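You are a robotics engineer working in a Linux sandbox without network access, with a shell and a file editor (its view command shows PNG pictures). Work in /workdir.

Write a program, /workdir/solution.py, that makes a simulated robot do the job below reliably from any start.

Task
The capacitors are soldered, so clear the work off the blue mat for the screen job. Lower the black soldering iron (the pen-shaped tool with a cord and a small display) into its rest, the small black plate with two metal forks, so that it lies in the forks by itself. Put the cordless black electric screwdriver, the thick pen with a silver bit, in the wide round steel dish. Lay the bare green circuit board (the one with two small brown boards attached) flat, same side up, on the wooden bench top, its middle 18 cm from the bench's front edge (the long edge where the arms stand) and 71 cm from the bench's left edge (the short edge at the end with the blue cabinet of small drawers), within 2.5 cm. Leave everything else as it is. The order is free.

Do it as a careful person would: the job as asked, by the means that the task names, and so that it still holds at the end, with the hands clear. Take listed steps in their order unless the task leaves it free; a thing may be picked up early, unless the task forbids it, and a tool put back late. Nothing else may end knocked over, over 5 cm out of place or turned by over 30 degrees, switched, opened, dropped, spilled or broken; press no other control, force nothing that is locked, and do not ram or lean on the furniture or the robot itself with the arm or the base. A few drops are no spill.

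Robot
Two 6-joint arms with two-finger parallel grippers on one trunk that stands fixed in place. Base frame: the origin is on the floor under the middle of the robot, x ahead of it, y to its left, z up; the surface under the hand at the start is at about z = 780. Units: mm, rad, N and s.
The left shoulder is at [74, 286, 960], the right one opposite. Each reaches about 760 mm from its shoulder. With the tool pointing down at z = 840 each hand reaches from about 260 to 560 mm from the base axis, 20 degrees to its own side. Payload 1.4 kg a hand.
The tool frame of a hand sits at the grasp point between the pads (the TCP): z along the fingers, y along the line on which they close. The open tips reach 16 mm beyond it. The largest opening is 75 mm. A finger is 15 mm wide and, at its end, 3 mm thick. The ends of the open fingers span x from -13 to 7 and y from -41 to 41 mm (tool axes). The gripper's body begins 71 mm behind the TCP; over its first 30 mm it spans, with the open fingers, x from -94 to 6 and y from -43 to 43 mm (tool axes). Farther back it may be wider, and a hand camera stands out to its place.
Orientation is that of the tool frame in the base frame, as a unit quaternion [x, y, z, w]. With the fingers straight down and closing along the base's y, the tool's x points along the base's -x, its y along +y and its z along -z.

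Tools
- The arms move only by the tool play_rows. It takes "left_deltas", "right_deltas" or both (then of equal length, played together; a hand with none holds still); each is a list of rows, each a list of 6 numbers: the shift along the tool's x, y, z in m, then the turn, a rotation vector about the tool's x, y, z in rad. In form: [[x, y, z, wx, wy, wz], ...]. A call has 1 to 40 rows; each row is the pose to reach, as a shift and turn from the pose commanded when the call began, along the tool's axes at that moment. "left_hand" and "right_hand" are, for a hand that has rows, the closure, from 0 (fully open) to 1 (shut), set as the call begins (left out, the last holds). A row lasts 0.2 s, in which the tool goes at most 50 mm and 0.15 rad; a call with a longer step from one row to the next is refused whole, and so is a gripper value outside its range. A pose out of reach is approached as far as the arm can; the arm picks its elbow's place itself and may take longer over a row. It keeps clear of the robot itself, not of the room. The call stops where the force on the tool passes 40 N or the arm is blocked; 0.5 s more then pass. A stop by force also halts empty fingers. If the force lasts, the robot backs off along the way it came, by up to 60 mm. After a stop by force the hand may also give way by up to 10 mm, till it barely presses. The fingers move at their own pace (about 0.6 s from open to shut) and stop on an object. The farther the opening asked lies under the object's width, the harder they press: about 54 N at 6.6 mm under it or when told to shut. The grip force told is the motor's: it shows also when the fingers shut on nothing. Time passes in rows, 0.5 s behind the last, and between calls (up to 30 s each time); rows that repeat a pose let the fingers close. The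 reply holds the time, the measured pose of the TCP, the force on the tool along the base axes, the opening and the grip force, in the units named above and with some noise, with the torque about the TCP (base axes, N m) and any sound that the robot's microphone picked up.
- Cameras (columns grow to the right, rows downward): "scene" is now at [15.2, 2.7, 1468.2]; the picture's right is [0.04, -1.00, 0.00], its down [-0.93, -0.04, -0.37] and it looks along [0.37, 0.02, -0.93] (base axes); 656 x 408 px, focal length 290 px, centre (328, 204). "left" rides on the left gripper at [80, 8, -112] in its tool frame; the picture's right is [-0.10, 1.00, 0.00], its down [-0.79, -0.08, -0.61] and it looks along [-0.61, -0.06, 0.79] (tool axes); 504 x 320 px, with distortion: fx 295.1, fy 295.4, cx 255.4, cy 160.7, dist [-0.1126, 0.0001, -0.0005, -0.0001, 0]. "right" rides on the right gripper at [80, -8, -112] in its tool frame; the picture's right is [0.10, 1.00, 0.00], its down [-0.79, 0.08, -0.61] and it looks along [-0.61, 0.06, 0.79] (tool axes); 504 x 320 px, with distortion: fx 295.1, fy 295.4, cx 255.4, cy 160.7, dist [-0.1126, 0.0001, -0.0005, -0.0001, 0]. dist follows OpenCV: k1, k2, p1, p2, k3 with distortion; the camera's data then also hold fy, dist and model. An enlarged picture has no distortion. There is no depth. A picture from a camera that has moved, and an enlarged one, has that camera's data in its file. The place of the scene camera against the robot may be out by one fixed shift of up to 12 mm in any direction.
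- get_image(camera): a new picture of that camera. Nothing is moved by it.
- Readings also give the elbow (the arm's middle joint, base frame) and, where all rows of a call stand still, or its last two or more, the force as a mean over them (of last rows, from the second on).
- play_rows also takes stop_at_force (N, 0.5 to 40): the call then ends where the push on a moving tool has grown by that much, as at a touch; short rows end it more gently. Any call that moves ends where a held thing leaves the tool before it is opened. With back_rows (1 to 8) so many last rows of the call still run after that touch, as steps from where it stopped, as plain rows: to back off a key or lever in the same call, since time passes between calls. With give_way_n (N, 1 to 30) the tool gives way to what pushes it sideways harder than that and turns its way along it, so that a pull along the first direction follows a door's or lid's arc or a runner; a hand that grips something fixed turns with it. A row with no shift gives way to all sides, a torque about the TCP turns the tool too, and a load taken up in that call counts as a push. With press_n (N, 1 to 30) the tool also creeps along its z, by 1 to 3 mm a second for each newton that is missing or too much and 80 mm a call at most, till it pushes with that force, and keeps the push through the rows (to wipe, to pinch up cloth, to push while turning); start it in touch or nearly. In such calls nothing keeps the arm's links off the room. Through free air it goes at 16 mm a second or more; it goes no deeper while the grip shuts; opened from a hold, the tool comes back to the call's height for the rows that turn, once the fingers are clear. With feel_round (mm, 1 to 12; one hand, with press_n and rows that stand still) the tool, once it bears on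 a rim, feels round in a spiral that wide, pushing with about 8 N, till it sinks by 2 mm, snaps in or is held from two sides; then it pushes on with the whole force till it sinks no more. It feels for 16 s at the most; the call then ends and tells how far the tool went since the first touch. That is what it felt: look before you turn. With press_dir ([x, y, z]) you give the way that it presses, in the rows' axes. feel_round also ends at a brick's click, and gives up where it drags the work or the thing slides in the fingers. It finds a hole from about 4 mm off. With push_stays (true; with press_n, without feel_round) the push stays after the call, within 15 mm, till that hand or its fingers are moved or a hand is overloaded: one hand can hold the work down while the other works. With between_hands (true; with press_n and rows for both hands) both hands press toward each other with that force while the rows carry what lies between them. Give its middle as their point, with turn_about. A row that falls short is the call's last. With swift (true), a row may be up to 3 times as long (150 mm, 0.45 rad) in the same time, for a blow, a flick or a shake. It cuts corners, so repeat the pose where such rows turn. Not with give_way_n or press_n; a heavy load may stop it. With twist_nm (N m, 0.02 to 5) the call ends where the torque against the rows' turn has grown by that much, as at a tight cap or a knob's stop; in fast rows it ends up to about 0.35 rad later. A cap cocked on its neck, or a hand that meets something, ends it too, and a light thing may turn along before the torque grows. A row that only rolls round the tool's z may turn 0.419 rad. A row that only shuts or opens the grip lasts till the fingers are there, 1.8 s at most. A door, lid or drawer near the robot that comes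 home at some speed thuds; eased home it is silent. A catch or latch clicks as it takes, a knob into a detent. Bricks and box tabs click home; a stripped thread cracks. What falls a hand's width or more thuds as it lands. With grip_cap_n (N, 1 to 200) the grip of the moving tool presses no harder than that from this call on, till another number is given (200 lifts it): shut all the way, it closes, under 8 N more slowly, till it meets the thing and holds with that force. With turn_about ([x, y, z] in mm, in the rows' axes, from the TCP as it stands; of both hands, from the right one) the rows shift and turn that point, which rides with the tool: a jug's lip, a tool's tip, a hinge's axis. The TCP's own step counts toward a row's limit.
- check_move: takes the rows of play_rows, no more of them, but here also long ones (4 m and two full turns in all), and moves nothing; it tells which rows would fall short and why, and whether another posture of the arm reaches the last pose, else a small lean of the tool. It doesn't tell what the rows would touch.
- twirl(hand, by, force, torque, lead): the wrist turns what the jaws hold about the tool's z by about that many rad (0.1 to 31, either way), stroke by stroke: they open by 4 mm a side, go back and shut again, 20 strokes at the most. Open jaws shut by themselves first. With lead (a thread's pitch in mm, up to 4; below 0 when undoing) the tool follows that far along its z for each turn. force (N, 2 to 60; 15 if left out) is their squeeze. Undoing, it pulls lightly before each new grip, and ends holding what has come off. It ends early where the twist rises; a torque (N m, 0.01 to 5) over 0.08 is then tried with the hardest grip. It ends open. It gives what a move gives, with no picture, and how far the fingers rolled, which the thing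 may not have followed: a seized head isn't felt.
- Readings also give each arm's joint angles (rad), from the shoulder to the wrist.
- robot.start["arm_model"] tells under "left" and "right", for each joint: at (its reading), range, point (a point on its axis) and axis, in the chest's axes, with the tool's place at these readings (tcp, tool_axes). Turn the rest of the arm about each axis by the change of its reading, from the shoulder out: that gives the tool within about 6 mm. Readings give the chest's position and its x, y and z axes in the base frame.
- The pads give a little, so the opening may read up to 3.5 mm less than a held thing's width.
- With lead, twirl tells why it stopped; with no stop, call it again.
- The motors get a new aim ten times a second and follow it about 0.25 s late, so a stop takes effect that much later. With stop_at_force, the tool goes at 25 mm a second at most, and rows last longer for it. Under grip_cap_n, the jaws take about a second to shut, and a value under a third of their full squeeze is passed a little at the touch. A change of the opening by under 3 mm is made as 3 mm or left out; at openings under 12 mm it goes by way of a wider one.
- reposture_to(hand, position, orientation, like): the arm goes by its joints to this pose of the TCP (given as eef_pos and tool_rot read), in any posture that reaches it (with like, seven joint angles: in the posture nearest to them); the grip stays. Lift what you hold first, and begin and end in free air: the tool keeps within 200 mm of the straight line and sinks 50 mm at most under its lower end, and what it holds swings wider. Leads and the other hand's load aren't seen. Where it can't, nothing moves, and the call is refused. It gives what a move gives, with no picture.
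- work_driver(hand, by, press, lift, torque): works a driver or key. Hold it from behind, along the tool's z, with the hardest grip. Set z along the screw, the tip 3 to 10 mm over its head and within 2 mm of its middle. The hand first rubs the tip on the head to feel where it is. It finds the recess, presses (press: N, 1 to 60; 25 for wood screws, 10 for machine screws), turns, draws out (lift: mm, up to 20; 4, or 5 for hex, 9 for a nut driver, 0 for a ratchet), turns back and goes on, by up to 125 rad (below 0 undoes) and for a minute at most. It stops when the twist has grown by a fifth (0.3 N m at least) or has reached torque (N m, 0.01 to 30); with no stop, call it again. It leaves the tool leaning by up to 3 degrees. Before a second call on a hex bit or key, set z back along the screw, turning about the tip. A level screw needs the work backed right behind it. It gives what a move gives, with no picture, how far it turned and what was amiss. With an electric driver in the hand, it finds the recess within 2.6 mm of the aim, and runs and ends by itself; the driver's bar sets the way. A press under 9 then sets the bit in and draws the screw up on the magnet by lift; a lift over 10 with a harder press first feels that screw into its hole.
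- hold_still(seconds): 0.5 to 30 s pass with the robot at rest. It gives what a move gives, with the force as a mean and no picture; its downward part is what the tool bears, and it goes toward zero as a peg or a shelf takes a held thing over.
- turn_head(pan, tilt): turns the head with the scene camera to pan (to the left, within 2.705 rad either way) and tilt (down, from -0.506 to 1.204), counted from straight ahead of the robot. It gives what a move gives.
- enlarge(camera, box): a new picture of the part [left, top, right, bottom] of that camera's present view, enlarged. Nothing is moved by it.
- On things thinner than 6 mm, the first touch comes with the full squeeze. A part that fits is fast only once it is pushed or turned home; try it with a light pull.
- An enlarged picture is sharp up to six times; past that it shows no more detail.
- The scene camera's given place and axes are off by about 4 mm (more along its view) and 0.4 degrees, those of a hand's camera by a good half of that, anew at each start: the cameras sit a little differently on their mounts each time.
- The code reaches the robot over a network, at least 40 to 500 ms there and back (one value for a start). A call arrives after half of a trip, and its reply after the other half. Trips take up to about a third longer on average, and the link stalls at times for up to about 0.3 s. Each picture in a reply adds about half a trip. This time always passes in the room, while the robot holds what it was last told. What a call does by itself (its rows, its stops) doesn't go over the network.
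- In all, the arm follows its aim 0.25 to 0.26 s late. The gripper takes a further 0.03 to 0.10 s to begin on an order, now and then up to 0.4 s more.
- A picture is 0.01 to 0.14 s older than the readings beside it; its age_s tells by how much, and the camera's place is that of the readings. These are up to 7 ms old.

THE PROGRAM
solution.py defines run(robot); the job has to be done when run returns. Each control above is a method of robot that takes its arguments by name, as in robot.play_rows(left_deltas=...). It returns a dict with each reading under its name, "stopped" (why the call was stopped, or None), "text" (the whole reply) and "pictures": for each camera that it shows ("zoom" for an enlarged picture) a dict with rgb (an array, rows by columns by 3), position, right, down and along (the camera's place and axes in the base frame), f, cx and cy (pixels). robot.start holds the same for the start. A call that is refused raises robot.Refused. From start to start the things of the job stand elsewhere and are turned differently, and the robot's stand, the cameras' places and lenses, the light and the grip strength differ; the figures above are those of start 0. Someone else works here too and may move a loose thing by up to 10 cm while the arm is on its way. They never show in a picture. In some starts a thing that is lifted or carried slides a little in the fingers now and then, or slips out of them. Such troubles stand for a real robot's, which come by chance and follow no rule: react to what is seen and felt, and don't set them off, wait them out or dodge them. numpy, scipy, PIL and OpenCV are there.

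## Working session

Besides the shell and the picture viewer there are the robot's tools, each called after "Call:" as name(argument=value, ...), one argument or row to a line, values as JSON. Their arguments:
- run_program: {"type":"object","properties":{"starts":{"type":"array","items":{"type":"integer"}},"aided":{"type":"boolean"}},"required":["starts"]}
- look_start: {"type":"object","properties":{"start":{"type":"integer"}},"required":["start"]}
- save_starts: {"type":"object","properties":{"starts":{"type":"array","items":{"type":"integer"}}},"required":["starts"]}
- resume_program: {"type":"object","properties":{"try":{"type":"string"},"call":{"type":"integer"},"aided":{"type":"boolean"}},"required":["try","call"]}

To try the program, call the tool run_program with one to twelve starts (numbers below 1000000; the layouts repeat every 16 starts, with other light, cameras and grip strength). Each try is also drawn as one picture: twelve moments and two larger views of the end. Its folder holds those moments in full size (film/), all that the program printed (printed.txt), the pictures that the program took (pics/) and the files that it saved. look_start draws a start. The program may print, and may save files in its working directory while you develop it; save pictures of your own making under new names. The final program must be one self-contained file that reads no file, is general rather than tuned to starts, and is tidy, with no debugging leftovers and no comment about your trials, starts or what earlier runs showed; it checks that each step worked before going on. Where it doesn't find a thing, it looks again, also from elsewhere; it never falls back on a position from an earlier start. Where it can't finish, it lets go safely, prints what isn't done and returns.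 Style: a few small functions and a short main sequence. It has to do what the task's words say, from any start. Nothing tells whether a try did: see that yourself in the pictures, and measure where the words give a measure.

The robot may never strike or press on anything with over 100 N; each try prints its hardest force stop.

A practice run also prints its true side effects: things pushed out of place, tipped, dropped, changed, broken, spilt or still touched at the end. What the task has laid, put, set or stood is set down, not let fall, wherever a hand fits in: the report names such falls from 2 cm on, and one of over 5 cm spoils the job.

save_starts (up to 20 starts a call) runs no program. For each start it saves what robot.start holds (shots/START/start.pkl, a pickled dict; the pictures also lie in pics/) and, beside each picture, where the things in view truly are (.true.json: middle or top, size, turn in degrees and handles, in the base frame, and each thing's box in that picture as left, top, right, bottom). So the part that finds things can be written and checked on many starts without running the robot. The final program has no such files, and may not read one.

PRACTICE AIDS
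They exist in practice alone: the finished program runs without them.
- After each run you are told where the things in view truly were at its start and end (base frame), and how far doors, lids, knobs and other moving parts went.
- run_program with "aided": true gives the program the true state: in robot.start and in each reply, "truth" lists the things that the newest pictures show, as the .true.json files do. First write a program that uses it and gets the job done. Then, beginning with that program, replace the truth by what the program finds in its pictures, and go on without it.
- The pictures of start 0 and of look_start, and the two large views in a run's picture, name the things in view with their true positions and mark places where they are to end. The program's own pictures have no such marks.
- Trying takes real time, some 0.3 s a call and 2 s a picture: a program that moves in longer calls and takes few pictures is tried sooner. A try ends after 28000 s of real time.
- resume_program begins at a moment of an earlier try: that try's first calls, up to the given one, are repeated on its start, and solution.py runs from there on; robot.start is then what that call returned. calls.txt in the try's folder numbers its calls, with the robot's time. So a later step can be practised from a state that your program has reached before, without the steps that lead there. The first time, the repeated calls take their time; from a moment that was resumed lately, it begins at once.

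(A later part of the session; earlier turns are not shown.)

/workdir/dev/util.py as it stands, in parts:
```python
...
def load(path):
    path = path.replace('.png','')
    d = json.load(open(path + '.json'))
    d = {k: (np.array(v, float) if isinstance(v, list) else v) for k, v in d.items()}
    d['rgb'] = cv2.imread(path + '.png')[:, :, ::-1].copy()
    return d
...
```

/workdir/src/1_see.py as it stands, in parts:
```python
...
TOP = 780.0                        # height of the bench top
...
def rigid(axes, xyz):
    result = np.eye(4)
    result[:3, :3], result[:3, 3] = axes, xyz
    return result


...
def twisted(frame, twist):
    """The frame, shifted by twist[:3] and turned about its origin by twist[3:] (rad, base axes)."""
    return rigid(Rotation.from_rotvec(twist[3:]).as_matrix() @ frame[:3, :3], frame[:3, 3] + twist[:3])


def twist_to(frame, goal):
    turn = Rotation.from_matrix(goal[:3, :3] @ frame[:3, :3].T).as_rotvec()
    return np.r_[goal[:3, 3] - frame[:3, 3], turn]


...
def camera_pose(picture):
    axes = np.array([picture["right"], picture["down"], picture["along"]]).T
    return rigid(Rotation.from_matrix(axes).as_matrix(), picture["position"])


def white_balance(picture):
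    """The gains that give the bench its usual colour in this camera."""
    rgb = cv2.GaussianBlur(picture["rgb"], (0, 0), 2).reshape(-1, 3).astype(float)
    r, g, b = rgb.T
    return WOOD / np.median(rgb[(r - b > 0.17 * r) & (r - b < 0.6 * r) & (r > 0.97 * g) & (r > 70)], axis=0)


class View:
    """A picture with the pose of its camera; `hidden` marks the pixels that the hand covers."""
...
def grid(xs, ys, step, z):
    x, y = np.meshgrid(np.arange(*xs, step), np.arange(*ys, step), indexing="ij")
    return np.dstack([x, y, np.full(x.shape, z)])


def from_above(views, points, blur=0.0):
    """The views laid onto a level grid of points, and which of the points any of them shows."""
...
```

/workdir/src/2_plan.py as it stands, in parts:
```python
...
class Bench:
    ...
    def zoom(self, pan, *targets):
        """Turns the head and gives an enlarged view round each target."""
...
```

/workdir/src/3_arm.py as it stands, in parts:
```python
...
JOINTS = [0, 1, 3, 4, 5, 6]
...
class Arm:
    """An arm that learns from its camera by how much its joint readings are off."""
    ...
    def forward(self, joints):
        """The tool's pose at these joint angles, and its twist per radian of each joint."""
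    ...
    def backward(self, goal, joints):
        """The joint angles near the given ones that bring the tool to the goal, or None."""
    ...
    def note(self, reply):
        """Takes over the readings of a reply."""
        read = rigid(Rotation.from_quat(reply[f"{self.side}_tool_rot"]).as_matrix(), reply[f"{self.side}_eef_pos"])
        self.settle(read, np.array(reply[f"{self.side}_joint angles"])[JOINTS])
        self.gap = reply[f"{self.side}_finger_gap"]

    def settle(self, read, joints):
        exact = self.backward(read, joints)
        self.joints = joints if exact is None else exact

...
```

Call:
run_program(
  starts=[1],
  aided=true,
)

```text
start 1: the program ran to its end; ended at 115 s after 110 calls; force stops 0; side effects: none; picture: runs/009_start1/film.png
truly, at the start (base frame, mm): soldering iron middle [519.0, -50.0, 797.0], turned -89.0 degrees; soldering iron cradle top [410.0, -170.0, 806.0], turned -90.0 degrees; electric screwdriver middle [552.0, -74.0, 790.0], turned -135.0 degrees; steel parts dish middle [265.0, 17.0, 801.0], turned 162.0 degrees; green circuit board middle [560.0, 87.0, 789.0], turned -55.0 degrees; workbench front strip top [305.0, 50.0, 780.0], turned -90.0 degrees; soldering iron rest middle [410.0, -170.0, 802.0], turned -90.0 degrees; brown power board middle [491.0, 115.0, 792.0], turned to -0.0 degrees (shut -12.0, open 35.0); four-wire ribbon middle [508.0, 121.0, 788.0], turned to 0.0 degrees (shut -35.0, open 5.0); brown headphone board middle [520.0, 152.0, 786.0], turned to 0.0 degrees (shut -30.0, open 30.0); wire nippers middle [582.0, -105.0, 786.0], turned -90.0 degrees; nippers handle middle [598.0, -141.0, 788.0], turned to -0.0 degrees (shut 0.0, open 21.0); narrow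 sorting mat middle [610.0, -226.0, 782.0], turned -90.0 degrees; tester key middle [495.0, 316.0, 807.0], slid to -0.0 (shut 0.0, open 2.0); volume wheel middle [591.0, 108.0, 790.0], turned to -0.0 degrees (shut 0.0, open 240.0); tester spring contact middle [476.0, 365.0, 790.0], slid to -0.0 (shut 0.0, open 2.0)
truly, at the end (base frame, mm): soldering iron middle [519.0, -50.0, 797.0], turned -89.0 degrees; soldering iron cradle top [410.0, -170.0, 806.0], turned -90.0 degrees; electric screwdriver middle [552.0, -74.0, 790.0], turned -135.0 degrees; steel parts dish middle [265.0, 17.0, 801.0], turned 162.0 degrees; green circuit board middle [560.0, 87.0, 789.0], turned -55.0 degrees; workbench front strip top [305.0, 50.0, 780.0], turned -90.0 degrees; soldering iron rest middle [410.0, -170.0, 802.0], turned -90.0 degrees; iron temperature key middle [520.0, -123.0, 812.0], slid to -0.0 (shut 0.0, open 1.0); wire nippers middle [582.0, -105.0, 786.0], turned -90.0 degrees; nippers handle middle [598.0, -141.0, 788.0], turned to -0.0 degrees (shut 0.0, open 21.0); narrow sorting mat middle [610.0, -226.0, 782.0], turned -90.0 degrees; handheld battery drawer middle [540.0, -432.0, 788.0], slid to 0.1 (shut 0.0, open 58.0); battery middle [674.0, -61.0, 789.0], turned -180.0 degrees; brown power board middle [491.0, 115.0, 792.0], turned to -0.0 degrees (shut -12.0, open 35.0); battery middle [693.0, -72.0, 789.0], turned -169.0 degrees; four-wire ribbon middle [508.0, 121.0, 788.0], turned to 0.0 degrees (shut -35.0, open 5.0)
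truly, parts that move: brown power board turns from -12 (shut) to 35 (open) degrees: -0 at the start, -0 to -0 on the way, -0 at the end; four-wire ribbon turns from -35 (shut) to 5 (open) degrees: 0 at the start, 0 to 0 on the way, 0 at the end; brown headphone board turns from -30 (shut) to 30 (open) degrees: 0 at the start, 0 to 0 on the way, 0 at the end; nippers handle turns from 0 (shut) to 21 (open) degrees: -0 at the start, -0 to -0 on the way, -0 at the end; tester key slides from 0 (shut) to 2 (open) mm: -0 at the start, -0 to -0 on the way, -0 at the end; volume wheel turns from 0 (shut) to 240 (open) degrees: -0 at the start, -0 to -0 on the way, -0 at the end; tester spring contact slides from 0 (shut) to 2 (open) mm: -0 at the start, -0 to -0 on the way, -0 at the end; handheld battery drawer slides from 0 (shut) to 58 (open) mm: 0.1 at the start, 0.1 to 0.1 on the way, 0.1 at the end
```

```bash
cd /workdir && cat > dev/e1.py <<'EOF'
exec(open('/workdir/dev/off.py').read())
class R: pass
r=R(); r.start,data=pickle.load(open(sys.argv[1]+'/data.pkl','rb'))
a=Arm(r,'right'); np.set_printoptions(precision=1)
print(data[1][2]['text'])
for tag,goal,rep in data[:int(sys.argv[2])]:
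    a.note(rep); qc=a.backward(goal,a.joints); J=a.forward(a.joints)[1]
    tau=J.T@np.r_[np.array(rep['right_wrist_force'])/1000,rep['right_torque']]
    print('%-5s'%tag,goal[[0,2],3],' '.join('%5.1f'%v for v in twist_to(goal,a.pose)*[1,1,1,57,57,57]),'|',' '.join('%5.1f'%v for v in (qc-a.joints)*1000),'|',' '.join('%5.2f'%v for v in tau))
EOF
python3 dev/e1.py runs/009_start1 110
```

```text
time_s: 4.8
left_eef_pos: [262.0, 70.7, 1014.8]
left_tool_rot: [0.002, 1.0, 0.0, -0.005]
left_wrist_force: [-1.5, -0.2, -0.7]
left_mean force: [-0.21, 0.14, 0.1]
left_torque: [0.02, 0.0, 0.03]
left_finger_gap: 75.0
left_grip_force: 0.2
left_joint angles: [0.747, 0.264, 0.0, 1.388, 1.497, 1.564, 0.744]
left_elbow: [125.1, 240.1, 1215.0]
right_eef_pos: [519.7, -100.3, 903.8]
right_tool_rot: [-0.696, 0.699, 0.112, 0.12]
right_wrist_force: [-7.6, -2.2, -1.9]
right_mean force: [-7.14, -2.07, -1.7]
right_torque: [-0.01, -0.04, -0.03]
right_finger_gap: 75.0
right_grip_force: 0.1
right_joint angles: [0.389, 0.949, 0.0, 0.721, 1.33, 1.271, -1.155]
right_elbow: [276.9, -210.9, 1114.0]
right joints allow a turn about the tool's z of: [0.349, -0.873]
chest position: [-0.1, 0.1, 960.1]
chest axes: [[1.0, 0.0, 0.0], [0.0, 1.0, 0.0], [0.0, 0.0, 1.0]]
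head pan, tilt: [0.15, 1.192]
go    [520. 900.]  -0.3  -0.3   3.8  -0.1  -0.6  -0.3 |  -1.8  18.4 -19.4  12.1  -6.9  -7.2 |  0.74  1.04  2.08  2.07 -0.20  0.40
hold  [520. 900.]  -0.3  -0.3   3.8  -0.1  -0.6  -0.3 |  -1.8  18.4 -19.4  12.1  -6.9  -7.2 |  0.48  1.32  2.12  1.93 -0.11  0.35
hold  [520. 900.]  -0.3  -0.3   3.8  -0.1  -0.6  -0.3 |  -1.8  18.4 -19.4  12.1  -6.9  -7.2 |  0.27  1.13  2.12  2.06 -0.04  0.36
hold  [520. 900.]  -0.3  -0.3   3.8  -0.1  -0.6  -0.3 |  -1.8  18.4 -19.4  12.0  -6.9  -7.2 |  0.25  1.22  1.98  1.80 -0.05  0.31
hold  [520. 900.]  -0.2  -0.3   3.8  -0.1  -0.6  -0.3 |  -1.7  17.6 -18.0  11.4  -6.8  -7.2 | -0.26  0.86  1.75  1.74  0.14  0.32
hold  [520. 900.]  -0.2  -0.4   3.8  -0.1  -0.6  -0.3 |  -1.5  17.9 -18.5  11.6  -6.8  -7.0 |  0.14  0.73  1.61  1.65  0.01  0.29
hold  [520. 900.]  -0.2  -0.4   3.8  -0.1  -0.6  -0.3 |  -1.5  17.9 -18.5  11.6  -6.8  -7.0 |  0.46  0.74  1.83  1.96 -0.09  0.39
z     [520. 897.]   0.9   0.1   6.8   0.0  -0.8  -0.4 |  -1.1  12.2   3.7  -1.2  -5.3  -7.2 | -0.18 -0.49  0.04  0.40  0.10  0.07
z     [520. 894.]   0.2  -0.1   5.6  -0.1  -0.6  -0.3 |  -1.8  12.4  -1.2  -0.2  -6.9  -7.2 |  0.22 -0.54 -0.23  0.09 -0.07  0.04
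z     [520. 891.]   0.2  -0.4   4.3  -0.2  -0.5  -0.3 |  -1.5  11.1  -3.8   1.7  -7.5  -6.6 |  0.03 -1.02 -1.25 -0.92  0.01 -0.10
z     [520. 888.]   0.7  -0.2   5.3  -0.1  -0.4  -0.3 |  -0.8   5.0  11.6  -8.5  -5.6  -5.9 | -0.08 -1.14 -1.15 -0.70  0.04 -0.08
z     [520. 885.]   0.8  -0.2   4.6  -0.1  -0.4  -0.3 |  -0.7   5.2   8.4  -5.5  -5.6  -5.9 | -0.05 -1.87 -2.05 -1.37 -0.01 -0.14
z     [520. 882.]   0.6  -0.3   3.0  -0.2  -0.3  -0.5 |  -0.9   4.6   3.3  -1.2  -6.5  -8.6 |  0.09 -0.79 -0.86 -0.55 -0.01 -0.04
z     [520. 879.]   0.4  -0.2   2.5  -0.2  -0.3  -0.5 |  -1.3   6.0  -1.4   2.1  -6.6  -9.0 | -0.32 -0.83 -1.09 -0.81  0.11 -0.08
z     [520. 876.]   0.8  -0.2   3.3  -0.2  -0.3  -0.5 |  -1.0   3.3   6.9  -3.5  -6.5  -8.7 |  0.06 -0.38 -0.55 -0.42  0.01 -0.01
z     [520. 873.]   0.9  -0.2   3.9  -0.2  -0.3  -0.5 |  -0.9   2.7  10.4  -6.4  -6.5  -8.6 |  0.04 -0.25 -0.28 -0.16 -0.00  0.03
z     [520. 870.]  -0.0  -0.4   1.5  -0.3  -0.1  -0.4 |  -1.1   2.1   2.2  -2.2  -6.1  -8.1 | -0.36 -0.63 -0.93 -0.74  0.13 -0.11
z     [520. 873.]  -0.9  -0.8  -1.0  -0.4   0.1  -0.4 |  -1.5   2.8  -8.7   4.3  -7.6  -8.0 |  0.77  1.38  1.77  1.31 -0.20  0.26
z     [520. 876.]  -0.4  -1.0  -0.9  -0.4   0.1  -0.4 |  -0.8   0.2  -3.6   1.5  -7.5  -7.2 |  0.32  1.81  2.32  1.72 -0.03  0.33
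z     [520. 879.]  -0.6  -1.2  -1.6  -0.4  -0.0  -0.4 |  -0.3   5.2 -15.7  10.4  -6.7  -7.0 |  0.45  0.93  1.09  0.76 -0.09  0.16
z     [520. 882.]  -0.7  -0.5  -1.1  -0.4  -0.0  -0.4 |  -1.7   4.3 -12.1   8.1  -6.9  -8.4 |  0.36  0.86  1.34  1.12 -0.08  0.20
z     [520. 885.]  -0.3  -0.6  -0.7  -0.3  -0.1  -0.4 |  -0.9   5.2 -12.2   9.1  -6.1  -8.0 |  0.38  0.59  1.07  0.96 -0.08  0.18
z     [520. 888.]   0.3  -0.1   1.3  -0.2  -0.3  -0.5 |  -1.5   6.9  -7.8   7.7  -6.6  -9.3 |  0.44  0.70  1.01  0.83 -0.10  0.17
z     [520. 891.]  -0.0  -0.5   1.5  -0.2  -0.3  -0.4 |  -1.1   9.8 -12.3   8.9  -6.7  -7.3 |  0.52  0.99  1.65  1.49 -0.11  0.31
z     [520. 894.]  -0.3  -0.8   1.8  -0.2  -0.3  -0.4 |  -0.8  12.5 -16.2   9.9  -6.6  -7.0 |  0.80  1.02  1.74  1.60 -0.23  0.29
z     [520. 897.]   0.8  -0.7   3.6  -0.1  -0.6  -0.3 |  -0.2  11.5  -7.4   6.5  -6.6  -5.6 |  0.43  0.55  1.26  1.32 -0.12  0.25
z     [520. 900.]   0.8  -0.5   3.0  -0.1  -0.6  -0.3 |  -0.5  11.6 -10.1   9.1  -6.7  -6.0 |  0.52  0.64  1.47  1.55 -0.13  0.28
hold  [520. 900.]   0.8  -0.5   3.0  -0.1  -0.6  -0.3 |  -0.5  11.6 -10.1   9.1  -6.7  -6.0 |  0.16  0.94  1.61  1.51  0.01  0.29
hold  [520. 900.]   0.8  -0.5   3.0  -0.1  -0.6  -0.3 |  -0.5  11.6 -10.1   9.1  -6.7  -6.0 | -0.23  1.41  1.82  1.45  0.17  0.25
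hold  [520. 900.]   0.9  -0.5   3.0  -0.1  -0.6  -0.3 |  -0.5  10.9  -8.7   8.5  -6.7  -5.9 |  0.32  0.85  1.48  1.39 -0.04  0.23
hold  [520. 900.]   0.9  -0.5   3.0  -0.1  -0.6  -0.3 |  -0.5  10.9  -8.7   8.5  -6.7  -5.9 | -0.20  1.05  1.57  1.37  0.13  0.22
x     [518. 900.]   1.8  -0.2   1.3  -0.2  -0.4  -0.3 |  -0.2  -4.0  12.5  -2.5  -6.2  -5.0 |  0.03 -0.38 -0.76 -0.75 -0.02 -0.09
x     [516. 900.]   0.1  -1.2  -6.2  -0.6   0.7  -0.2 |   0.5 -20.3  13.9  -8.0  -5.6  -2.7 | -0.23 -0.95 -1.57 -1.43  0.08 -0.19
x     [514. 900.]   0.3  -1.3  -5.9  -0.6   0.5  -0.3 |   0.6 -16.4   7.6  -2.7  -6.5  -4.5 | -0.25 -0.61 -1.79 -1.90  0.08 -0.32
x     [512. 900.]   0.7  -1.6  -5.5  -0.6   0.5  -0.2 |   1.3 -18.5  13.0  -6.5  -6.6  -2.2 | -0.20 -1.14 -2.09 -1.93  0.10 -0.35
x     [510. 900.]   0.4  -2.4  -6.1  -0.5   0.6  -0.2 |   3.3 -15.5   5.0  -2.8  -4.5  -0.2 | -0.39 -1.36 -2.01 -1.63  0.08 -0.29
x     [508. 900.]   0.6  -2.4  -6.4  -0.4   0.5  -0.1 |   3.7 -13.5  -0.1   1.6  -3.6   2.8 | -0.22 -0.49 -1.82 -1.96  0.05 -0.38
x     [510. 900.]  -1.2  -2.4  -5.0  -0.5   0.5  -0.3 |   1.6  -1.6 -16.3   7.7  -5.8  -2.2 |  0.16  1.29  1.19  0.62  0.02  0.08
x     [512. 900.]   0.7  -1.2   2.3  -0.0  -0.4  -0.1 |   1.7   7.7  -5.1   3.6  -3.2  -0.5 |  0.42  1.42  2.80  2.60 -0.06  0.39
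x     [514. 900.]   0.7  -1.2   4.5  -0.0  -0.7  -0.2 |   0.9  15.3 -10.7   7.1  -5.6  -1.9 |  0.13  1.14  2.03  1.83 -0.00  0.32
x     [516. 900.]   0.0  -0.7   3.9  -0.0  -0.7  -0.4 |  -0.5  19.5 -20.9  13.9  -6.0  -6.3 | -0.08  1.05  1.96  1.82  0.10  0.30
x     [518. 900.]  -0.3  -0.8   4.0  -0.0  -0.7  -0.4 |  -0.6  22.8 -26.8  16.7  -5.9  -6.4 |  0.24  1.16  1.99  1.79 -0.00  0.31
x     [520. 900.]  -0.3  -0.2   4.4  -0.1  -0.6  -0.3 |  -2.0  17.5 -15.3   8.9  -6.9  -7.4 |  0.63  1.15  1.98  1.88 -0.19  0.35Traceback (most recent call last):
  File "/workdir/dev/e1.py", line 9, in <module>
    print('%-5s'%tag,goal[[0,2],3],' '.join('%5.1f'%v for v in twist_to(goal,a.pose)*[1,1,1,57,57,57]),'|',' '.join('%5.1f'%v for v in (qc-a.joints)*1000),'|',' '.join('%5.2f'%v for v in tau))
                                                                                                                                        ~~^~~~~~~~~
TypeError: unsupported operand type(s) for -: 'NoneType' and 'float'
```

```bash
cd /workdir && sed -i 's/qc=a.backward(goal,a.joints); /qc=a.backward(goal,a.joints); qc=a.joints if qc is None else qc; /; s/^print(data\[1\].*//; s/data\[:int(sys.argv\[2\])\]/data[int(sys.argv[2]):]/; s/,.|.,. ..join(.%5.2f.%v for v in tau))/,rep["right_wrist_force"],"%.2f"%a.joints[2])/' dev/e1.py && python3 dev/e1.py runs/009_start1 43
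```

```text
up    [520. 940.]  -0.8  -0.9  -2.5  -0.1  -0.6  -0.3 |   0.0   0.0   0.0   0.0   0.0   0.0 [-7.3, -3.0, -2.1] 0.41
down  [520. 900.]  -1.9  -0.5 -13.6  -0.4   0.5  -0.3 |  -1.7   6.3 -65.4  49.5  -4.3  -7.2 [7.5, 2.4, 1.5] 0.77
hold  [520. 900.]  -1.9  -0.5 -13.6  -0.4   0.5  -0.3 |  -1.7   6.3 -65.4  49.5  -4.3  -7.2 [7.1, 3.0, 0.8] 0.77
up    [520. 940.]  -1.1  -0.8  -2.0  -0.0  -0.7  -0.4 |   0.0   0.0   0.0   0.0   0.0   0.0 [-5.2, -1.5, -0.6] 0.43
down  [520. 900.]  -1.4  -1.1 -14.4  -0.6   0.7  -0.4 |  -0.8  -2.3 -52.3  41.0  -5.9  -7.0 [8.4, 2.5, 1.5] 0.75
hold  [520. 900.]  -1.4  -1.1 -14.4  -0.6   0.7  -0.4 |  -0.8  -2.3 -52.3  41.0  -5.9  -7.0 [8.8, 3.1, 1.7] 0.75
up    [520. 940.]  -0.7   0.1  -1.5   0.0  -0.8  -0.2 |   0.0   0.0   0.0   0.0   0.0   0.0 [-4.7, -2.3, -0.6] 0.41
down  [520. 900.]  -2.0  -1.0 -14.8  -0.6   0.9  -0.3 |  -1.1  -2.9 -52.6  39.4  -4.9  -6.9 [8.3, 3.6, 0.9] 0.75
hold  [520. 900.]  -2.0  -1.0 -14.8  -0.6   0.9  -0.3 |  -1.1  -2.9 -52.6  39.4  -4.9  -6.9 [8.8, 4.1, 1.5] 0.75
up    [520. 940.]  -0.5  -0.6  -0.2   0.1  -1.0  -0.3 |   0.0   0.0   0.0   0.0   0.0   0.0 [-3.9, -1.3, 0.1] 0.43
down  [520. 900.]  -1.9  -0.8 -15.2  -0.7   0.8  -0.4 |  -2.0  -2.4 -55.1  42.4  -6.8  -7.9 [6.3, 3.0, -0.2] 0.76
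hold  [520. 900.]  -1.9  -0.9 -15.1  -0.7   0.8  -0.4 |  -1.8  -2.2 -55.1  42.1  -6.8  -7.7 [6.2, 2.2, -0.4] 0.76
go    [400. 900.]  -0.0   0.3  -9.0  -0.5   0.3  -0.4 |  -4.3 -15.4 -15.5  26.4  -8.3 -11.7 [5.6, 2.4, 1.2] 1.76
hold  [400. 900.]  -0.7  -0.1  -9.6  -0.5   0.5  -0.4 |  -3.4 -15.7 -17.6  25.7  -7.3 -10.4 [4.8, 2.3, 0.7] 1.76
hold  [400. 900.]  -0.8  -0.1  -9.6  -0.5   0.5  -0.4 |  -3.5 -15.4 -18.0  25.8  -7.3 -10.5 [3.2, 2.0, 0.4] 1.76
hold  [400. 900.]  -0.8  -0.2  -9.6  -0.5   0.5  -0.4 |  -3.2 -15.3 -18.2  25.8  -7.3 -10.2 [3.4, 1.2, 0.2] 1.76
hold  [400. 900.]  -0.8  -0.2  -9.6  -0.5   0.5  -0.4 |  -3.2 -15.3 -18.2  25.8  -7.3 -10.2 [3.8, 1.6, 0.4] 1.76
hold  [400. 900.]  -0.8  -0.2  -9.6  -0.5   0.5  -0.4 |  -3.2 -15.3 -18.2  25.8  -7.3 -10.2 [3.3, 1.2, 0.6] 1.76
hold  [400. 900.]  -0.8  -0.2  -9.6  -0.5   0.5  -0.4 |  -3.2 -15.3 -18.2  25.8  -7.3 -10.2 [3.1, 1.4, 0.7] 1.76
z     [400. 897.]  -1.3  -0.6  -8.5  -0.4   0.4  -0.4 |  -2.1 -10.7 -20.0  24.6  -6.3  -9.4 [3.6, 1.5, 0.3] 1.77
z     [400. 894.]  -1.0  -0.5  -7.7  -0.4   0.2  -0.5 |  -2.6  -8.9 -19.3  25.0  -7.2 -10.3 [2.9, 1.0, 0.9] 1.78
z     [400. 891.]  -0.1  -0.8  -6.8  -0.4  -0.1  -0.4 |  -1.7  -6.1 -19.6  27.7  -8.6  -8.8 [1.7, 1.0, 0.9] 1.79
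z     [400. 888.]  -0.3  -0.4  -6.2  -0.4  -0.2  -0.4 |  -2.7  -3.8 -20.4  28.0  -8.0  -8.6 [1.3, 1.1, 1.4] 1.79
z     [400. 885.]   0.9  -0.5  -3.7  -0.2  -0.5  -0.3 |  -0.9   0.3 -16.1  25.3  -6.7  -6.3 [1.2, 0.7, 2.0] 1.80
z     [400. 882.]   0.9  -0.4  -3.1  -0.2  -0.7  -0.4 |  -1.6   3.0 -17.6  27.2  -8.0  -8.9 [0.5, 0.8, 1.1] 1.81
z     [400. 879.]   0.8  -0.2  -2.8  -0.2  -0.7  -0.4 |  -2.3   3.5 -17.0  26.4  -8.1  -9.5 [-1.5, -0.1, 1.6] 1.81
z     [400. 876.]   1.1  -0.0  -2.6  -0.2  -0.7  -0.4 |  -2.5   2.5 -14.9  25.1  -7.8  -8.3 [0.9, 0.7, 1.3] 1.82
z     [400. 873.]   1.1  -0.6  -2.5  -0.1  -0.8  -0.4 |  -0.4   4.5 -17.4  26.9  -6.7  -6.5 [0.3, 0.9, 0.2] 1.83
z     [400. 870.]   0.8  -0.2  -2.6  -0.2  -0.7  -0.4 |  -2.2   3.4 -16.3  25.5  -7.8  -8.0 [-0.4, 0.4, 1.3] 1.83
z     [400. 873.]  -0.3  -0.7  -5.7  -0.3  -0.4  -0.3 |  -1.8  -0.3 -23.9  32.2  -7.6  -6.9 [-2.8, 0.0, -0.2] 1.84
z     [400. 876.]  -1.7  -1.2  -8.7  -0.3  -0.1  -0.3 |  -0.9  -3.8 -31.5  37.6  -6.1  -6.6 [-2.1, 0.0, 0.0] 1.84
z     [400. 879.]  -2.0  -1.4  -9.9  -0.4   0.2  -0.3 |  -1.0  -9.1 -28.7  33.7  -6.9  -5.8 [-1.7, -0.1, -2.2] 1.83
z     [400. 882.]  -2.8  -1.7 -11.1  -0.5   0.5  -0.3 |  -0.8 -11.2 -30.6  33.3  -6.7  -6.3 [-0.5, 0.4, -1.3] 1.82
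z     [400. 885.]  -2.9  -1.8 -12.1  -0.6   0.6  -0.4 |  -1.1 -13.2 -31.8  34.9  -7.9  -7.7 [-0.3, 0.5, -2.0] 1.81
z     [400. 888.]  -3.5  -2.2 -13.4  -0.6   0.7  -0.4 |  -0.2 -14.4 -35.5  36.6  -7.0  -6.3 [0.0, 1.3, -2.0] 1.81
z     [400. 891.]  -3.7  -2.3 -13.9  -0.6   0.7  -0.4 |  -0.1 -13.7 -38.4  38.8  -6.9  -6.2 [-0.5, -0.1, -1.4] 1.80
z     [400. 894.]  -3.5  -1.7 -13.3  -0.6   0.7  -0.4 |  -1.5 -13.6 -35.8  36.7  -7.1  -7.7 [0.8, 0.4, -2.1] 1.79
z     [400. 897.]  -3.0  -1.9 -12.9  -0.6   0.7  -0.4 |  -0.6 -14.2 -33.2  34.3  -7.0  -6.7 [2.5, 0.5, -1.5] 1.78
z     [400. 900.]  -3.7  -1.7 -13.2  -0.6   0.7  -0.4 |  -1.7 -11.7 -37.7  36.7  -7.1  -7.9 [-0.2, -0.5, -1.8] 1.78
hold  [400. 900.]  -3.7  -1.7 -13.2  -0.6   0.7  -0.4 |  -1.7 -11.7 -37.7  36.7  -7.1  -7.9 [-0.6, 0.6, -2.4] 1.78
hold  [400. 900.]  -3.6  -1.7 -13.1  -0.6   0.7  -0.4 |  -1.6 -12.0 -37.0  36.2  -7.1  -7.8 [-0.4, 0.0, -2.1] 1.78
hold  [400. 900.]  -3.6  -1.6 -13.0  -0.6   0.7  -0.4 |  -1.9 -11.9 -36.6  35.9  -7.1  -8.1 [-0.4, 0.3, -2.6] 1.78
hold  [400. 900.]  -3.5  -1.6 -13.0  -0.6   0.7  -0.4 |  -1.8 -12.3 -36.1  35.7  -7.1  -8.0 [-0.8, -1.1, -1.9] 1.78
x     [398. 900.]  -1.0  -1.4 -11.4  -0.4   0.4  -0.4 |   0.3 -14.1 -27.5  34.6  -6.0  -6.9 [2.1, 0.7, -0.7] 1.78
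x     [396. 900.]   0.8  -1.2  -9.7  -0.4   0.2  -0.2 |   0.9 -16.2 -17.7  29.0  -6.4  -2.3 [5.6, 1.9, 0.6] 1.78
x     [394. 900.]  -0.3  -1.6 -10.1  -0.4   0.2  -0.2 |   1.0 -12.5 -24.5  32.0  -6.4  -2.1 [3.4, 0.6, 0.3] 1.79
x     [392. 900.]  -0.3  -1.7  -9.8  -0.4   0.2  -0.2 |   1.3 -12.2 -23.8  30.9  -6.4  -1.9 [3.2, 1.6, -0.5] 1.80
x     [390. 900.]  -0.2  -2.4  -9.8  -0.4   0.2  -0.1 |   3.2 -12.0 -24.1  30.1  -6.3   1.6 [4.2, 0.0, -0.4] 1.81
x     [388. 900.]  -0.3  -1.9  -9.4  -0.4   0.1  -0.1 |   2.2 -10.2 -25.1  31.4  -5.5   0.2 [4.5, 0.0, 0.6] 1.82
x     [390. 900.]  -2.2  -2.2  -9.5  -0.4   0.1  -0.1 |   1.3  -3.3 -34.5  34.3  -5.6  -0.7 [0.8, 0.3, -0.2] 1.82
x     [392. 900.]  -3.3  -2.7  -9.1  -0.3   0.0  -0.2 |   2.2   3.1 -41.4  36.4  -4.7  -0.1 [-4.8, -1.7, -1.5] 1.82
x     [394. 900.]  -2.2  -1.7  -6.6  -0.3  -0.5  -0.2 |  -0.9   8.4 -38.4  37.3  -7.7  -4.5 [-3.3, -0.6, 0.3] 1.81
x     [396. 900.]  -2.1  -1.5  -6.9  -0.3  -0.5  -0.2 |  -1.3   7.7 -38.7  38.5  -7.8  -4.9 [-3.9, -0.9, -1.5] 1.80
x     [398. 900.]  -2.4  -1.4  -6.2  -0.2  -0.5  -0.3 |  -1.3  11.0 -40.5  39.1  -6.7  -6.7 [-4.5, -0.5, -0.9] 1.79
x     [400. 900.]  -2.3  -0.7  -6.6  -0.1  -0.6  -0.3 |  -2.6  11.2 -42.6  43.4  -6.0  -8.5 [-3.1, -0.9, -1.6] 1.78
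up    [400. 940.]  -2.5  -1.4 -13.4  -0.5   0.6  -0.4 |  -1.0  -7.6 -42.8  39.4  -6.2  -7.6 [0.3, 0.0, -2.9] 1.66
down  [400. 900.]   1.8  -0.2  -2.7  -0.0  -1.0  -0.4 |  -0.9   6.6 -20.8  33.0  -6.8  -7.7 [-0.5, -0.2, 1.1] 1.76
hold  [400. 900.]   1.8  -0.2  -2.7  -0.0  -1.0  -0.4 |  -0.9   6.6 -20.8  33.0  -6.8  -7.7 [-0.4, 0.5, 1.8] 1.76
up    [400. 940.]  -1.9  -1.3 -13.3  -0.5   0.5  -0.3 |  -1.3  -7.3 -43.0  41.5  -6.9  -5.3 [-0.3, -0.3, -2.5] 1.66
down  [400. 900.]   0.6  -0.2  -2.6   0.0  -0.9  -0.4 |  -1.1  10.0 -25.0  32.9  -5.0  -7.9 [0.1, 0.7, 0.3] 1.77
hold  [400. 900.]   0.6  -0.2  -2.6   0.0  -0.9  -0.4 |  -1.1  10.0 -25.0  32.9  -5.0  -7.9 [-0.7, -0.6, 1.6] 1.77
up    [400. 940.]  -3.3  -1.5 -14.3  -0.5   0.5  -0.3 |  -1.9  -2.5 -53.2  47.3  -7.0  -5.9 [-0.1, 0.8, -2.2] 1.67
down  [400. 900.]   0.3  -0.1  -2.5  -0.0  -1.0  -0.3 |  -2.5  12.0 -27.3  34.1  -6.8  -6.4 [-5.2, -1.3, 1.3] 1.77
hold  [400. 900.]   0.4  -0.4  -2.5  -0.0  -1.0  -0.4 |  -1.6  11.9 -27.1  34.2  -6.9  -8.4 [-1.2, -0.4, 1.5] 1.77
up    [400. 940.]  -2.9  -2.0 -13.8  -0.4   0.5  -0.3 |   0.8  -4.2 -49.1  43.3  -4.8  -4.6 [0.5, -0.1, -1.5] 1.67
down  [400. 900.]   0.7  -0.4  -2.7  -0.0  -1.0  -0.3 |  -1.2  10.7 -26.4  34.4  -6.5  -6.6 [0.8, 0.4, 1.1] 1.77
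hold  [400. 900.]   0.6  -0.4  -2.7  -0.0  -1.0  -0.3 |  -1.3  11.1 -26.8  34.5  -6.5  -6.7 [-0.1, 1.0, 1.3] 1.77
```

```bash
cd /workdir && cat > dev/e2.py <<'EOF'
exec(open('/workdir/dev/off.py').read())
import re
from scipy.optimize import least_squares
class R: pass
def seqs_raw(run_):
    r=R(); r.start=pickle.load(open('/workdir/shots/%d/start.pkl'%(int(re.findall(r'start(\d+)',run_)[0])%16),'rb'))
    arms={s:Arm(r,s) for s in('left','right')}; cmd={s:a.pose for s,a in arms.items()}; out={s:[] for s in arms}
    for l in open(run_+'/raw.txt'):
        n,side,d,p,q,j,F,gap,gf,st,t=eval(l)[:11]; a=arms[side]; d=np.array(d)
        c0=cmd[side]; cmd[side]=c0@rigid(Rotation.from_rotvec(d[3:]).as_matrix(),d[:3]*1000)
        a.settle(rigid(Rotation.from_quat(q).as_matrix(),p),np.array(j)[JOINTS])
        out[side].append(entry(a,c0,cmd[side],n))
    return list(out.values())
def entry(a,c0,c1,n):
    tw=twist_to(c0,c1); path=[a.backward(twisted(c0,tw*s),a.joints) for s in (0.5,0.8,1)]
    return [p for p in path if p is not None],a.joints.copy(),a.forward(a.joints)[1],path[-1] is not None,n
def seqs_exp(run_):
    r=R(); r.start,data=pickle.load(open(run_+'/data.pkl','rb')); a=Arm(r,'right'); c0=a.pose; out=[]
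    for n,(tag,goal,rep) in enumerate(data):
        a.note(rep); out.append(entry(a,c0,goal,n)); c0=goal
    return [out[:43],out[55:]]
W=np.array([1,1,1,150,150,150])
def res(w,S,skip=()):
    out=[]
    for s in S:
        q=None; prev=None
        for path,meas,J,ok,n in s:
            for c in path: q=c.copy() if q is None else np.clip(q,c-w,c+w)
            e=J@(meas-q)*W
            if prev is not None and ok and n not in skip: out.append(e-prev)
            prev=e if ok else None
    return np.array(out)
if __name__=='__main__':
  for name in sys.argv[1:]:
    S=seqs_exp(name) if '009' in name else seqs_raw(name)
    f=least_squares(lambda w:res(w/1000,S).ravel(),[3,10,6,5,4,4],loss='cauchy',f_scale=1.0,diff_step=0.05)
    print(name,f.x,'median abs',np.median(abs(res(f.x/1000,S)),0),'none',np.median(abs(res(np.zeros(6),S)),0), '90%',np.percentile(abs(res(f.x/1000,S)),90,axis=0))
EOF
python3 dev/e2.py runs/009_start1 runs/008_start1 runs/007_start1 2>&1 | tail -5
```

```text
                       weights=wgt)
    slices_having_nans = np.isnan(arr[-1, ...])
                                  ~~~^^^^^^^^^
IndexError: index -1 is out of bounds for axis 0 with size 0
```

```bash
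cd /workdir && python3 dev/e2.py runs/009_start1 runs/008_start1 2>&1 | tail -5
```

```text
runs/009_start1 [ 2.87 10.52  8.05  3.76 55.24  4.66] median abs [0.18 0.15 0.27 0.06 0.12 0.03] none [0.29 0.2  0.5  0.03 0.19 0.04] 90% [0.78 0.57 1.09 0.26 0.43 0.27]
runs/008_start1 [ 1.6  10.45  5.93  3.37  3.05  4.64] median abs [0.9  0.59 1.87 0.5  0.71 0.29] none [1.53 0.68 3.19 0.62 0.99 0.37] 90% [3.28 2.58 6.84 1.35 2.22 0.72]
```

```bash
cd /workdir && python3 dev/sheet.py v/a.png 3 0.66 runs/008_start1/show_{07,08,09,10,11,12,13,14,15,16,17,18,19,20}*.jpg; ls runs/008_start1/pics/*zoom.png | tail -12; cat dev/sheet.py
```

```text
runs/008_start1/pics/068_zoom.png
runs/008_start1/pics/069_zoom.png
runs/008_start1/pics/070_zoom.png
runs/008_start1/pics/071_zoom.png
runs/008_start1/pics/121_zoom.png
runs/008_start1/pics/122_zoom.png
runs/008_start1/pics/123_zoom.png
runs/008_start1/pics/124_zoom.png
runs/008_start1/pics/174_zoom.png
runs/008_start1/pics/175_zoom.png
runs/008_start1/pics/176_zoom.png
runs/008_start1/pics/177_zoom.png
import sys,cv2,numpy as np,glob,os
def sheet(fs,out,cols=3,scale=1.0):
    ims=[]
    for f in fs:
        im=cv2.imread(f); im=cv2.resize(im,(int(504*scale),int(320*scale)),interpolation=cv2.INTER_CUBIC if im.shape[1]<504*scale else cv2.INTER_AREA)
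        cv2.putText(im,f.split('/')[-3][:3]+':'+os.path.basename(f)[:-4] if f.count('/')>1 else f,(3,12),0,0.45,(0,255,255),1); ims.append(im)
    while len(ims)%cols: ims.append(np.zeros_like(ims[0]))
    cv2.imwrite(out,np.vstack([np.hstack(ims[i:i+cols]) for i in range(0,len(ims),cols)]))
if __name__=='__main__':
    sheet(sys.argv[4:],sys.argv[1],int(sys.argv[2]),float(sys.argv[3]))
```

View /workdir/v/a.png

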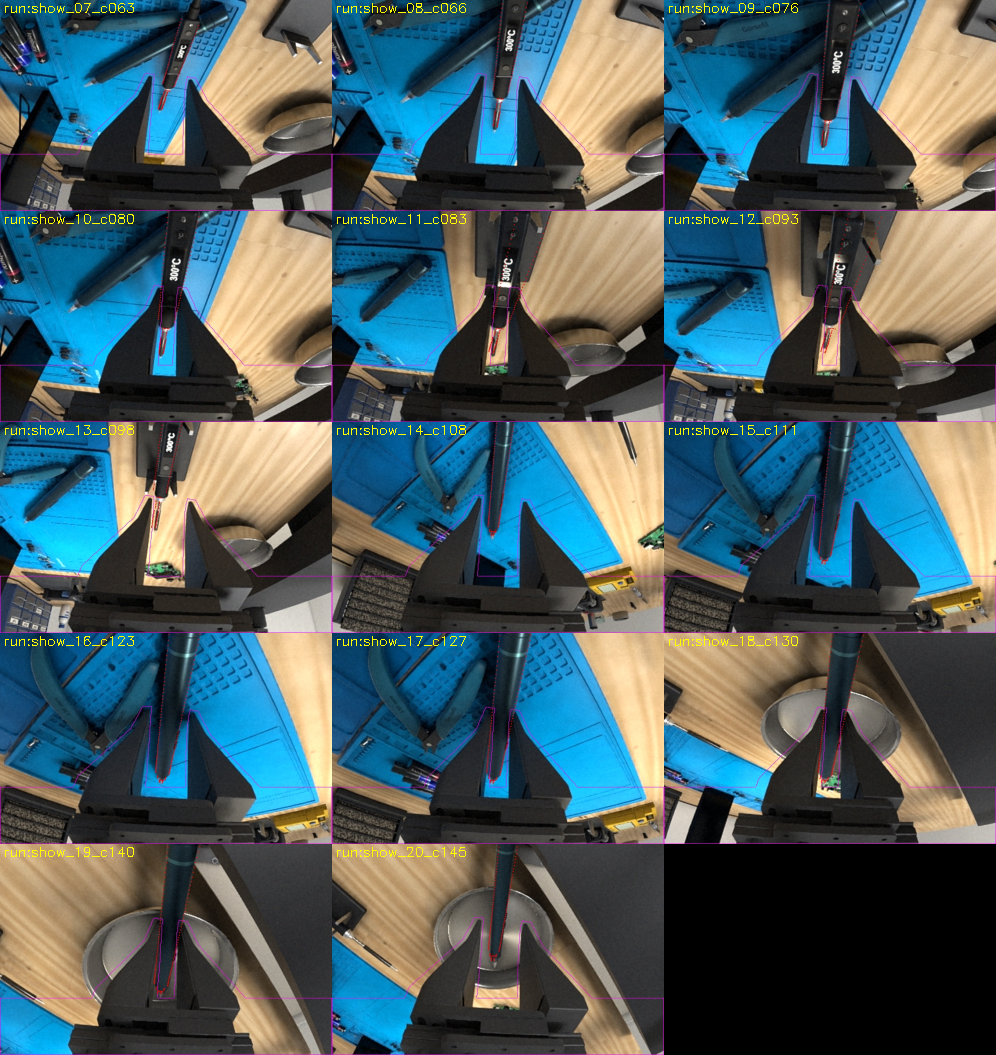

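```bash
cd /workdir && cat > dev/t11.py <<'EOF'
exec(open('/workdir/dev/off.py').read())
run_=sys.argv[1]
g=white_balance(load(run_+'/pics/000_scene'))
V=[View(p,g,camera_pose(p)) for p in map(load,sorted(glob.glob(run_+'/pics/*zoom.png'))[-4:])]
print(V[0].rgb.shape,V[0].focal)
pl,k=from_above(V,grid((150,520),(-300,320),0.5,TOP+20))
im=pl[::-1,::-1,::-1].clip(0,255)
cv2.imwrite('v/a.png',(255*(im/255)**0.7).astype(np.uint8))
EOF
python3 dev/t11.py runs/008_start1
```

```text
(408, 656, 3) [852.2 852.2]
```

View /workdir/v/a.png

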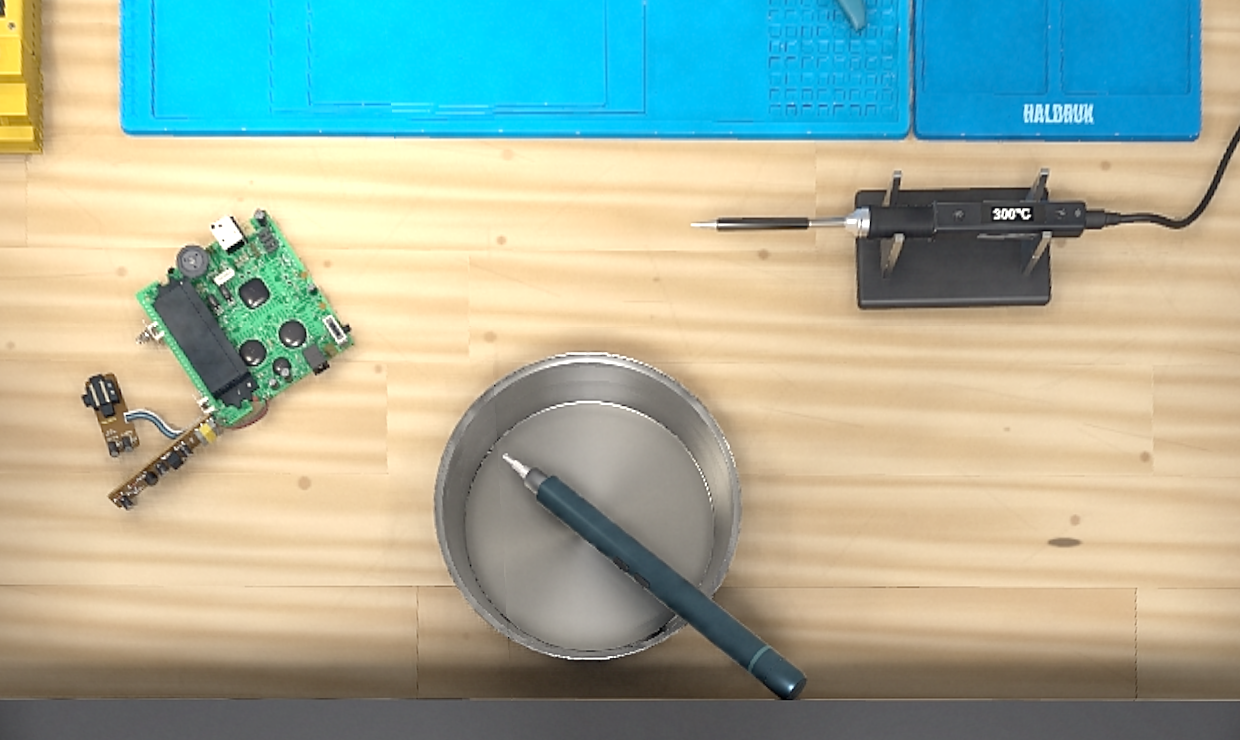

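```bash
cd /workdir && cat dev/t1.py dev/t9.py dev/t7.py dev/t10.py dev/t8.py; ls runs/005_start0/pics | grep png; cat runs/005_start0/solution.py | tail -50
```

```text
exec(open('/workdir/dev/off.py').read())
NAMES=((IRON,'soldering iron'),(SCREWDRIVER,'electric screwdriver'),(BOARD,'green circuit board'),(REST,'soldering iron rest'),(DISH,'steel parts dish'))
for i in STARTS[:int(sys.argv[1])]:
    V,T,o=calibrated(i); t=time.time(); line='%2d'%i; items=[]
    for S,n in NAMES:
        f,s=search(S,V[:4]); items.append((S,f))
        line+=' | %s %.0f s%.2f'%((f[:2,3]-T[n]['centre'][:2]).round(1),(yaw_of(f)-T[n]['yaw']+180)%360-180 if S is not DISH else 0,s)
    print(line,'%.0fs'%(time.time()-t))
    if i==0: cv2.imwrite('v/a.png',np.vstack([draw(V[4],items)[100:700],draw(V[1],items)[:600]]))
exec(open('/workdir/dev/off.py').read())
class R: pass
r=R(); r.start=pickle.load(open('/workdir/shots/0/start.pkl','rb'))
arms=[Arm(r,'right'),Arm(r,'left')]
for o in ((0,0),(50,0)):
  f=pose([560+o[0],37+o[1],787],-55)
  for arm in arms:
    for turn,spot in ((0,(-17.4,-2,1)),(-90,(-22,2,2))):
      for roll in (0,-10,10):
        for pitch in range(5,55,5):
            h=f@pose(spot)@pointing(turn+90,pitch,roll)@inverse(pose(FINGERTIP))
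            qs=[arm.joints_for(s) for s in (shifted(h,(0,0,50)),h,backed(h,70))]
            if all(q is not None and q[2]>0.53 for q in qs):
                print(o,arm.side,turn,'roll',roll,'pitch',pitch,'q4',np.array([q[2] for q in qs]),'q5',np.array([q[3] for q in qs]),'q7',qs[1][5].round(2),'cam',(h@arm.mount)[:3,3].round())
                if min(q[2] for q in qs)>0.65: break
exec(open('/workdir/dev/off.py').read())
for dims in ((303,408),(303,405.5),(305,405.5),(305,405)):
  MAT=Shape("blue mat", TOP + 2, plate(BLUE, *dims, 0, 1, 8), turns=180); rows=[]
  for i in STARTS:
    T=truth(i); o=np.array(T['green circuit board']['centre'])-[560,37,789]
    V=tiles(i,slice(0,7)); m,s=fit(MAT,pose([622+o[0],4+o[1],782]),V[:4],np.array([20,20,20,2,2,5]),20)
    C=pose([622+o[0],4+o[1],MAT.height])@inverse(m)
    for v in V: v.camera=C@v.camera
    r=[s,m[2,3]-782,*np.degrees(m[2,:2]),yaw_of(m)]
    for S,n in((DISH,'steel parts dish'),(REST,'soldering iron rest'),(BOARD,'green circuit board')):
        f,s=fit(S,pose([*T[n]['centre'][:2],S.height],T[n]['yaw']),V[:4],LEVEL); r+=[*(f[:2,3]-T[n]['centre'][:2])]
    rows.append(r)
  print(dims,np.mean(rows,0),'\n      ',np.std(rows,0))
exec(open('/workdir/dev/off.py').read())
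for i in STARTS:
    V=tiles(i); T=truth(i); o=np.array(T['green circuit board']['centre'])-[560,37,789]
    m,s=fit(MAT,pose([622+o[0],4+o[1],782]),V[:4],np.array([20,20,20,2,2,5]),20)
    C=pose([622+o[0],4+o[1],MAT.height])@inverse(m)
    for v in V: v.camera=C@v.camera
    g=grid((150+o[0],200+o[0]),(-300,300),1.0,780.); rgb,k=from_above(V,g); p=np.median(rgb,1)
    hue=(p[:,0]-p[:,2])/(p[:,0]+p[:,2]+10)
    print(i,'x',150+np.argmax(hue>0.07),'R',p[10:36:2,0].round(),'hue',(hue[10:36:2]*100).round())
exec(open('/workdir/dev/off.py').read())
LOG=print
class R: pass
r=R(); r.start=pickle.load(open('/workdir/shots/0/start.pkl','rb'))
arms=[Arm(r,'right'),Arm(r,'left')]
print([a.joints_for(a.home) for a in arms],[a.reaches(a.home,0.03) for a in arms])
for i in (0,1,5,6):
    V,T,o=calibrated(i); b=Bench(r); b.views=V[:4]; b.spot=np.array([355,140])+o[:2]
    b.dish=pose([*T['steel parts dish']['centre'][:2],TOP]); b.rest=pose([410+o[0],-220+o[1],TOP],-90)
    for job,f in zip(JOBS,(pose([560+o[0],37+o[1],787],-55),pose([525+o[0],-101+o[1],789],-84),pose([552+o[0],-124+o[1],790],-135))):
        t=time.time()
        try: choose_grip(arms,b,job,f)
        except Trouble as e: print(e)
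        print('   ',i,job.shape.name,'%.1fs'%(time.time()-t))
000_left.png
000_right.png
000_scene.png
005_scene.png
006_zoom.png
007_zoom.png
008_zoom.png
009_zoom.png
010_zoom.png
011_zoom.png
012_zoom.png
014_scene.png
016_scene.png
017_zoom.png
022_right.png
025_right.png
029_right.png
032_right.png
036_right.png
039_right.png
044_left.png
048_left.png
052_left.png
        kw[s.side + '_deltas'] = s.rows(p, R, step, hold=hold)
        if hand is not None: kw[s.side + '_hand'] = hand
        r = s.take(s.robot.play_rows(**kw))
        print(s.side, 'go', np.round(p, 1), '->', s.p, np.round(np.degrees((s.R * R.inv()).as_rotvec()), 1), 'F', r[s.side + '_wrist_force'], 'gap', r[s.side + '_finger_gap'], 'q', r[s.side+'_joint angles'], r['stopped'], list(r.get('pictures', {})))
        return r

def tool(yaw, pitch=0, roll=0):
    return Rot.from_euler('ZXY', [yaw, roll, -pitch], degrees=True) * Rot.from_quat([0, 1, 0, 0])

def project(c, P):
    q = (np.asarray(P, float) - c['position']) @ np.array([c['right'], c['down'], c['along']]).T
    return q[:2] / q[2] * c['f'] + [c['cx'], c['cy']]

def zoom(robot, c, P, k):
    u, v = project(c, P); w, h = 656 / k, 408 / k
    l, t = np.clip(u - w / 2, 0, 656 - w), np.clip(v - h / 2, 0, 408 - h)
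    return robot.enlarge(camera='scene', box=[int(l), int(t), int(l + w), int(t + h)])
import json
def run(robot):
    L, R = Arm(robot, 'left'), Arm(robot, 'right')
    park = {'left': ([200, 450, 990], tool(45, 0)), 'right': ([200, -450, 990], tool(-45, 0))}
    L.go(*park['left']); R.go(*park['right'])
    robot.turn_head(pan=0.0, tilt=1.0)
    r = robot.get_image(camera='scene'); c = r['pictures']['scene']
    T = r['truth']; T = T['things'] if isinstance(T, dict) else T
    json.dump(T, open('truth.json', 'w'))
    T = {t['name']: np.array(t.get('centre', t.get('top'))) for t in T}
    k = 850 / c['f']
    for P in ([280, 210, 780], [280, -210, 780], [600, 210, 780], [600, -210, 780]):
        zoom(robot, c, P, k)
    for n in ('soldering iron', 'green circuit board', 'soldering iron rest'):
        zoom(robot, c, T[n], 5.5)
    for pan in (-0.8, 0.8):
        robot.turn_head(pan=pan, tilt=1.0)
        c = robot.get_image(camera='scene')['pictures']['scene']
    zoom(robot, c, [350, 900, 780], 2.5)
    def pic(a): robot.get_image(camera=a.side)
    def go2(a, p, Q, **kw):
        a.go(p, Q, **kw); a.go(p, Q); pic(a)
    print(robot.check_move(right_deltas=R.rows([400, -300, 850], tool(0), step=400, turn=3, hold=0) + [R.rows([x, -300, 850], tool(0), step=900, turn=3, hold=0)[0] for x in range(500, 570, 6)])['text'][:900])
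    go2(R, [400, -230, 930], tool(60, 10))
    go2(R, T['soldering iron'] + [0, -22, 90], tool(90, 15, -15))
    go2(R, T['soldering iron'] + [0, -22, 50], tool(90, 15, -15), hand=0.55)
    go2(R, T['electric screwdriver'] + [-7, -7, 60], tool(45, 27))
    go2(R, T['soldering iron rest'] + [0, 0, 90], tool(90, 10))
    go2(R, T['steel parts dish'] + [0, 0, 100], tool(45, 10))
    R.go(*park['right'])
    go2(L, [400, 200, 930], tool(0, 10))
    go2(L, T['green circuit board'] + [-7, 10, 90], tool(-55, 38))
    go2(L, T['green circuit board'] + [-7, 10, 50], tool(35, 30, -20), hand=0.5)
```

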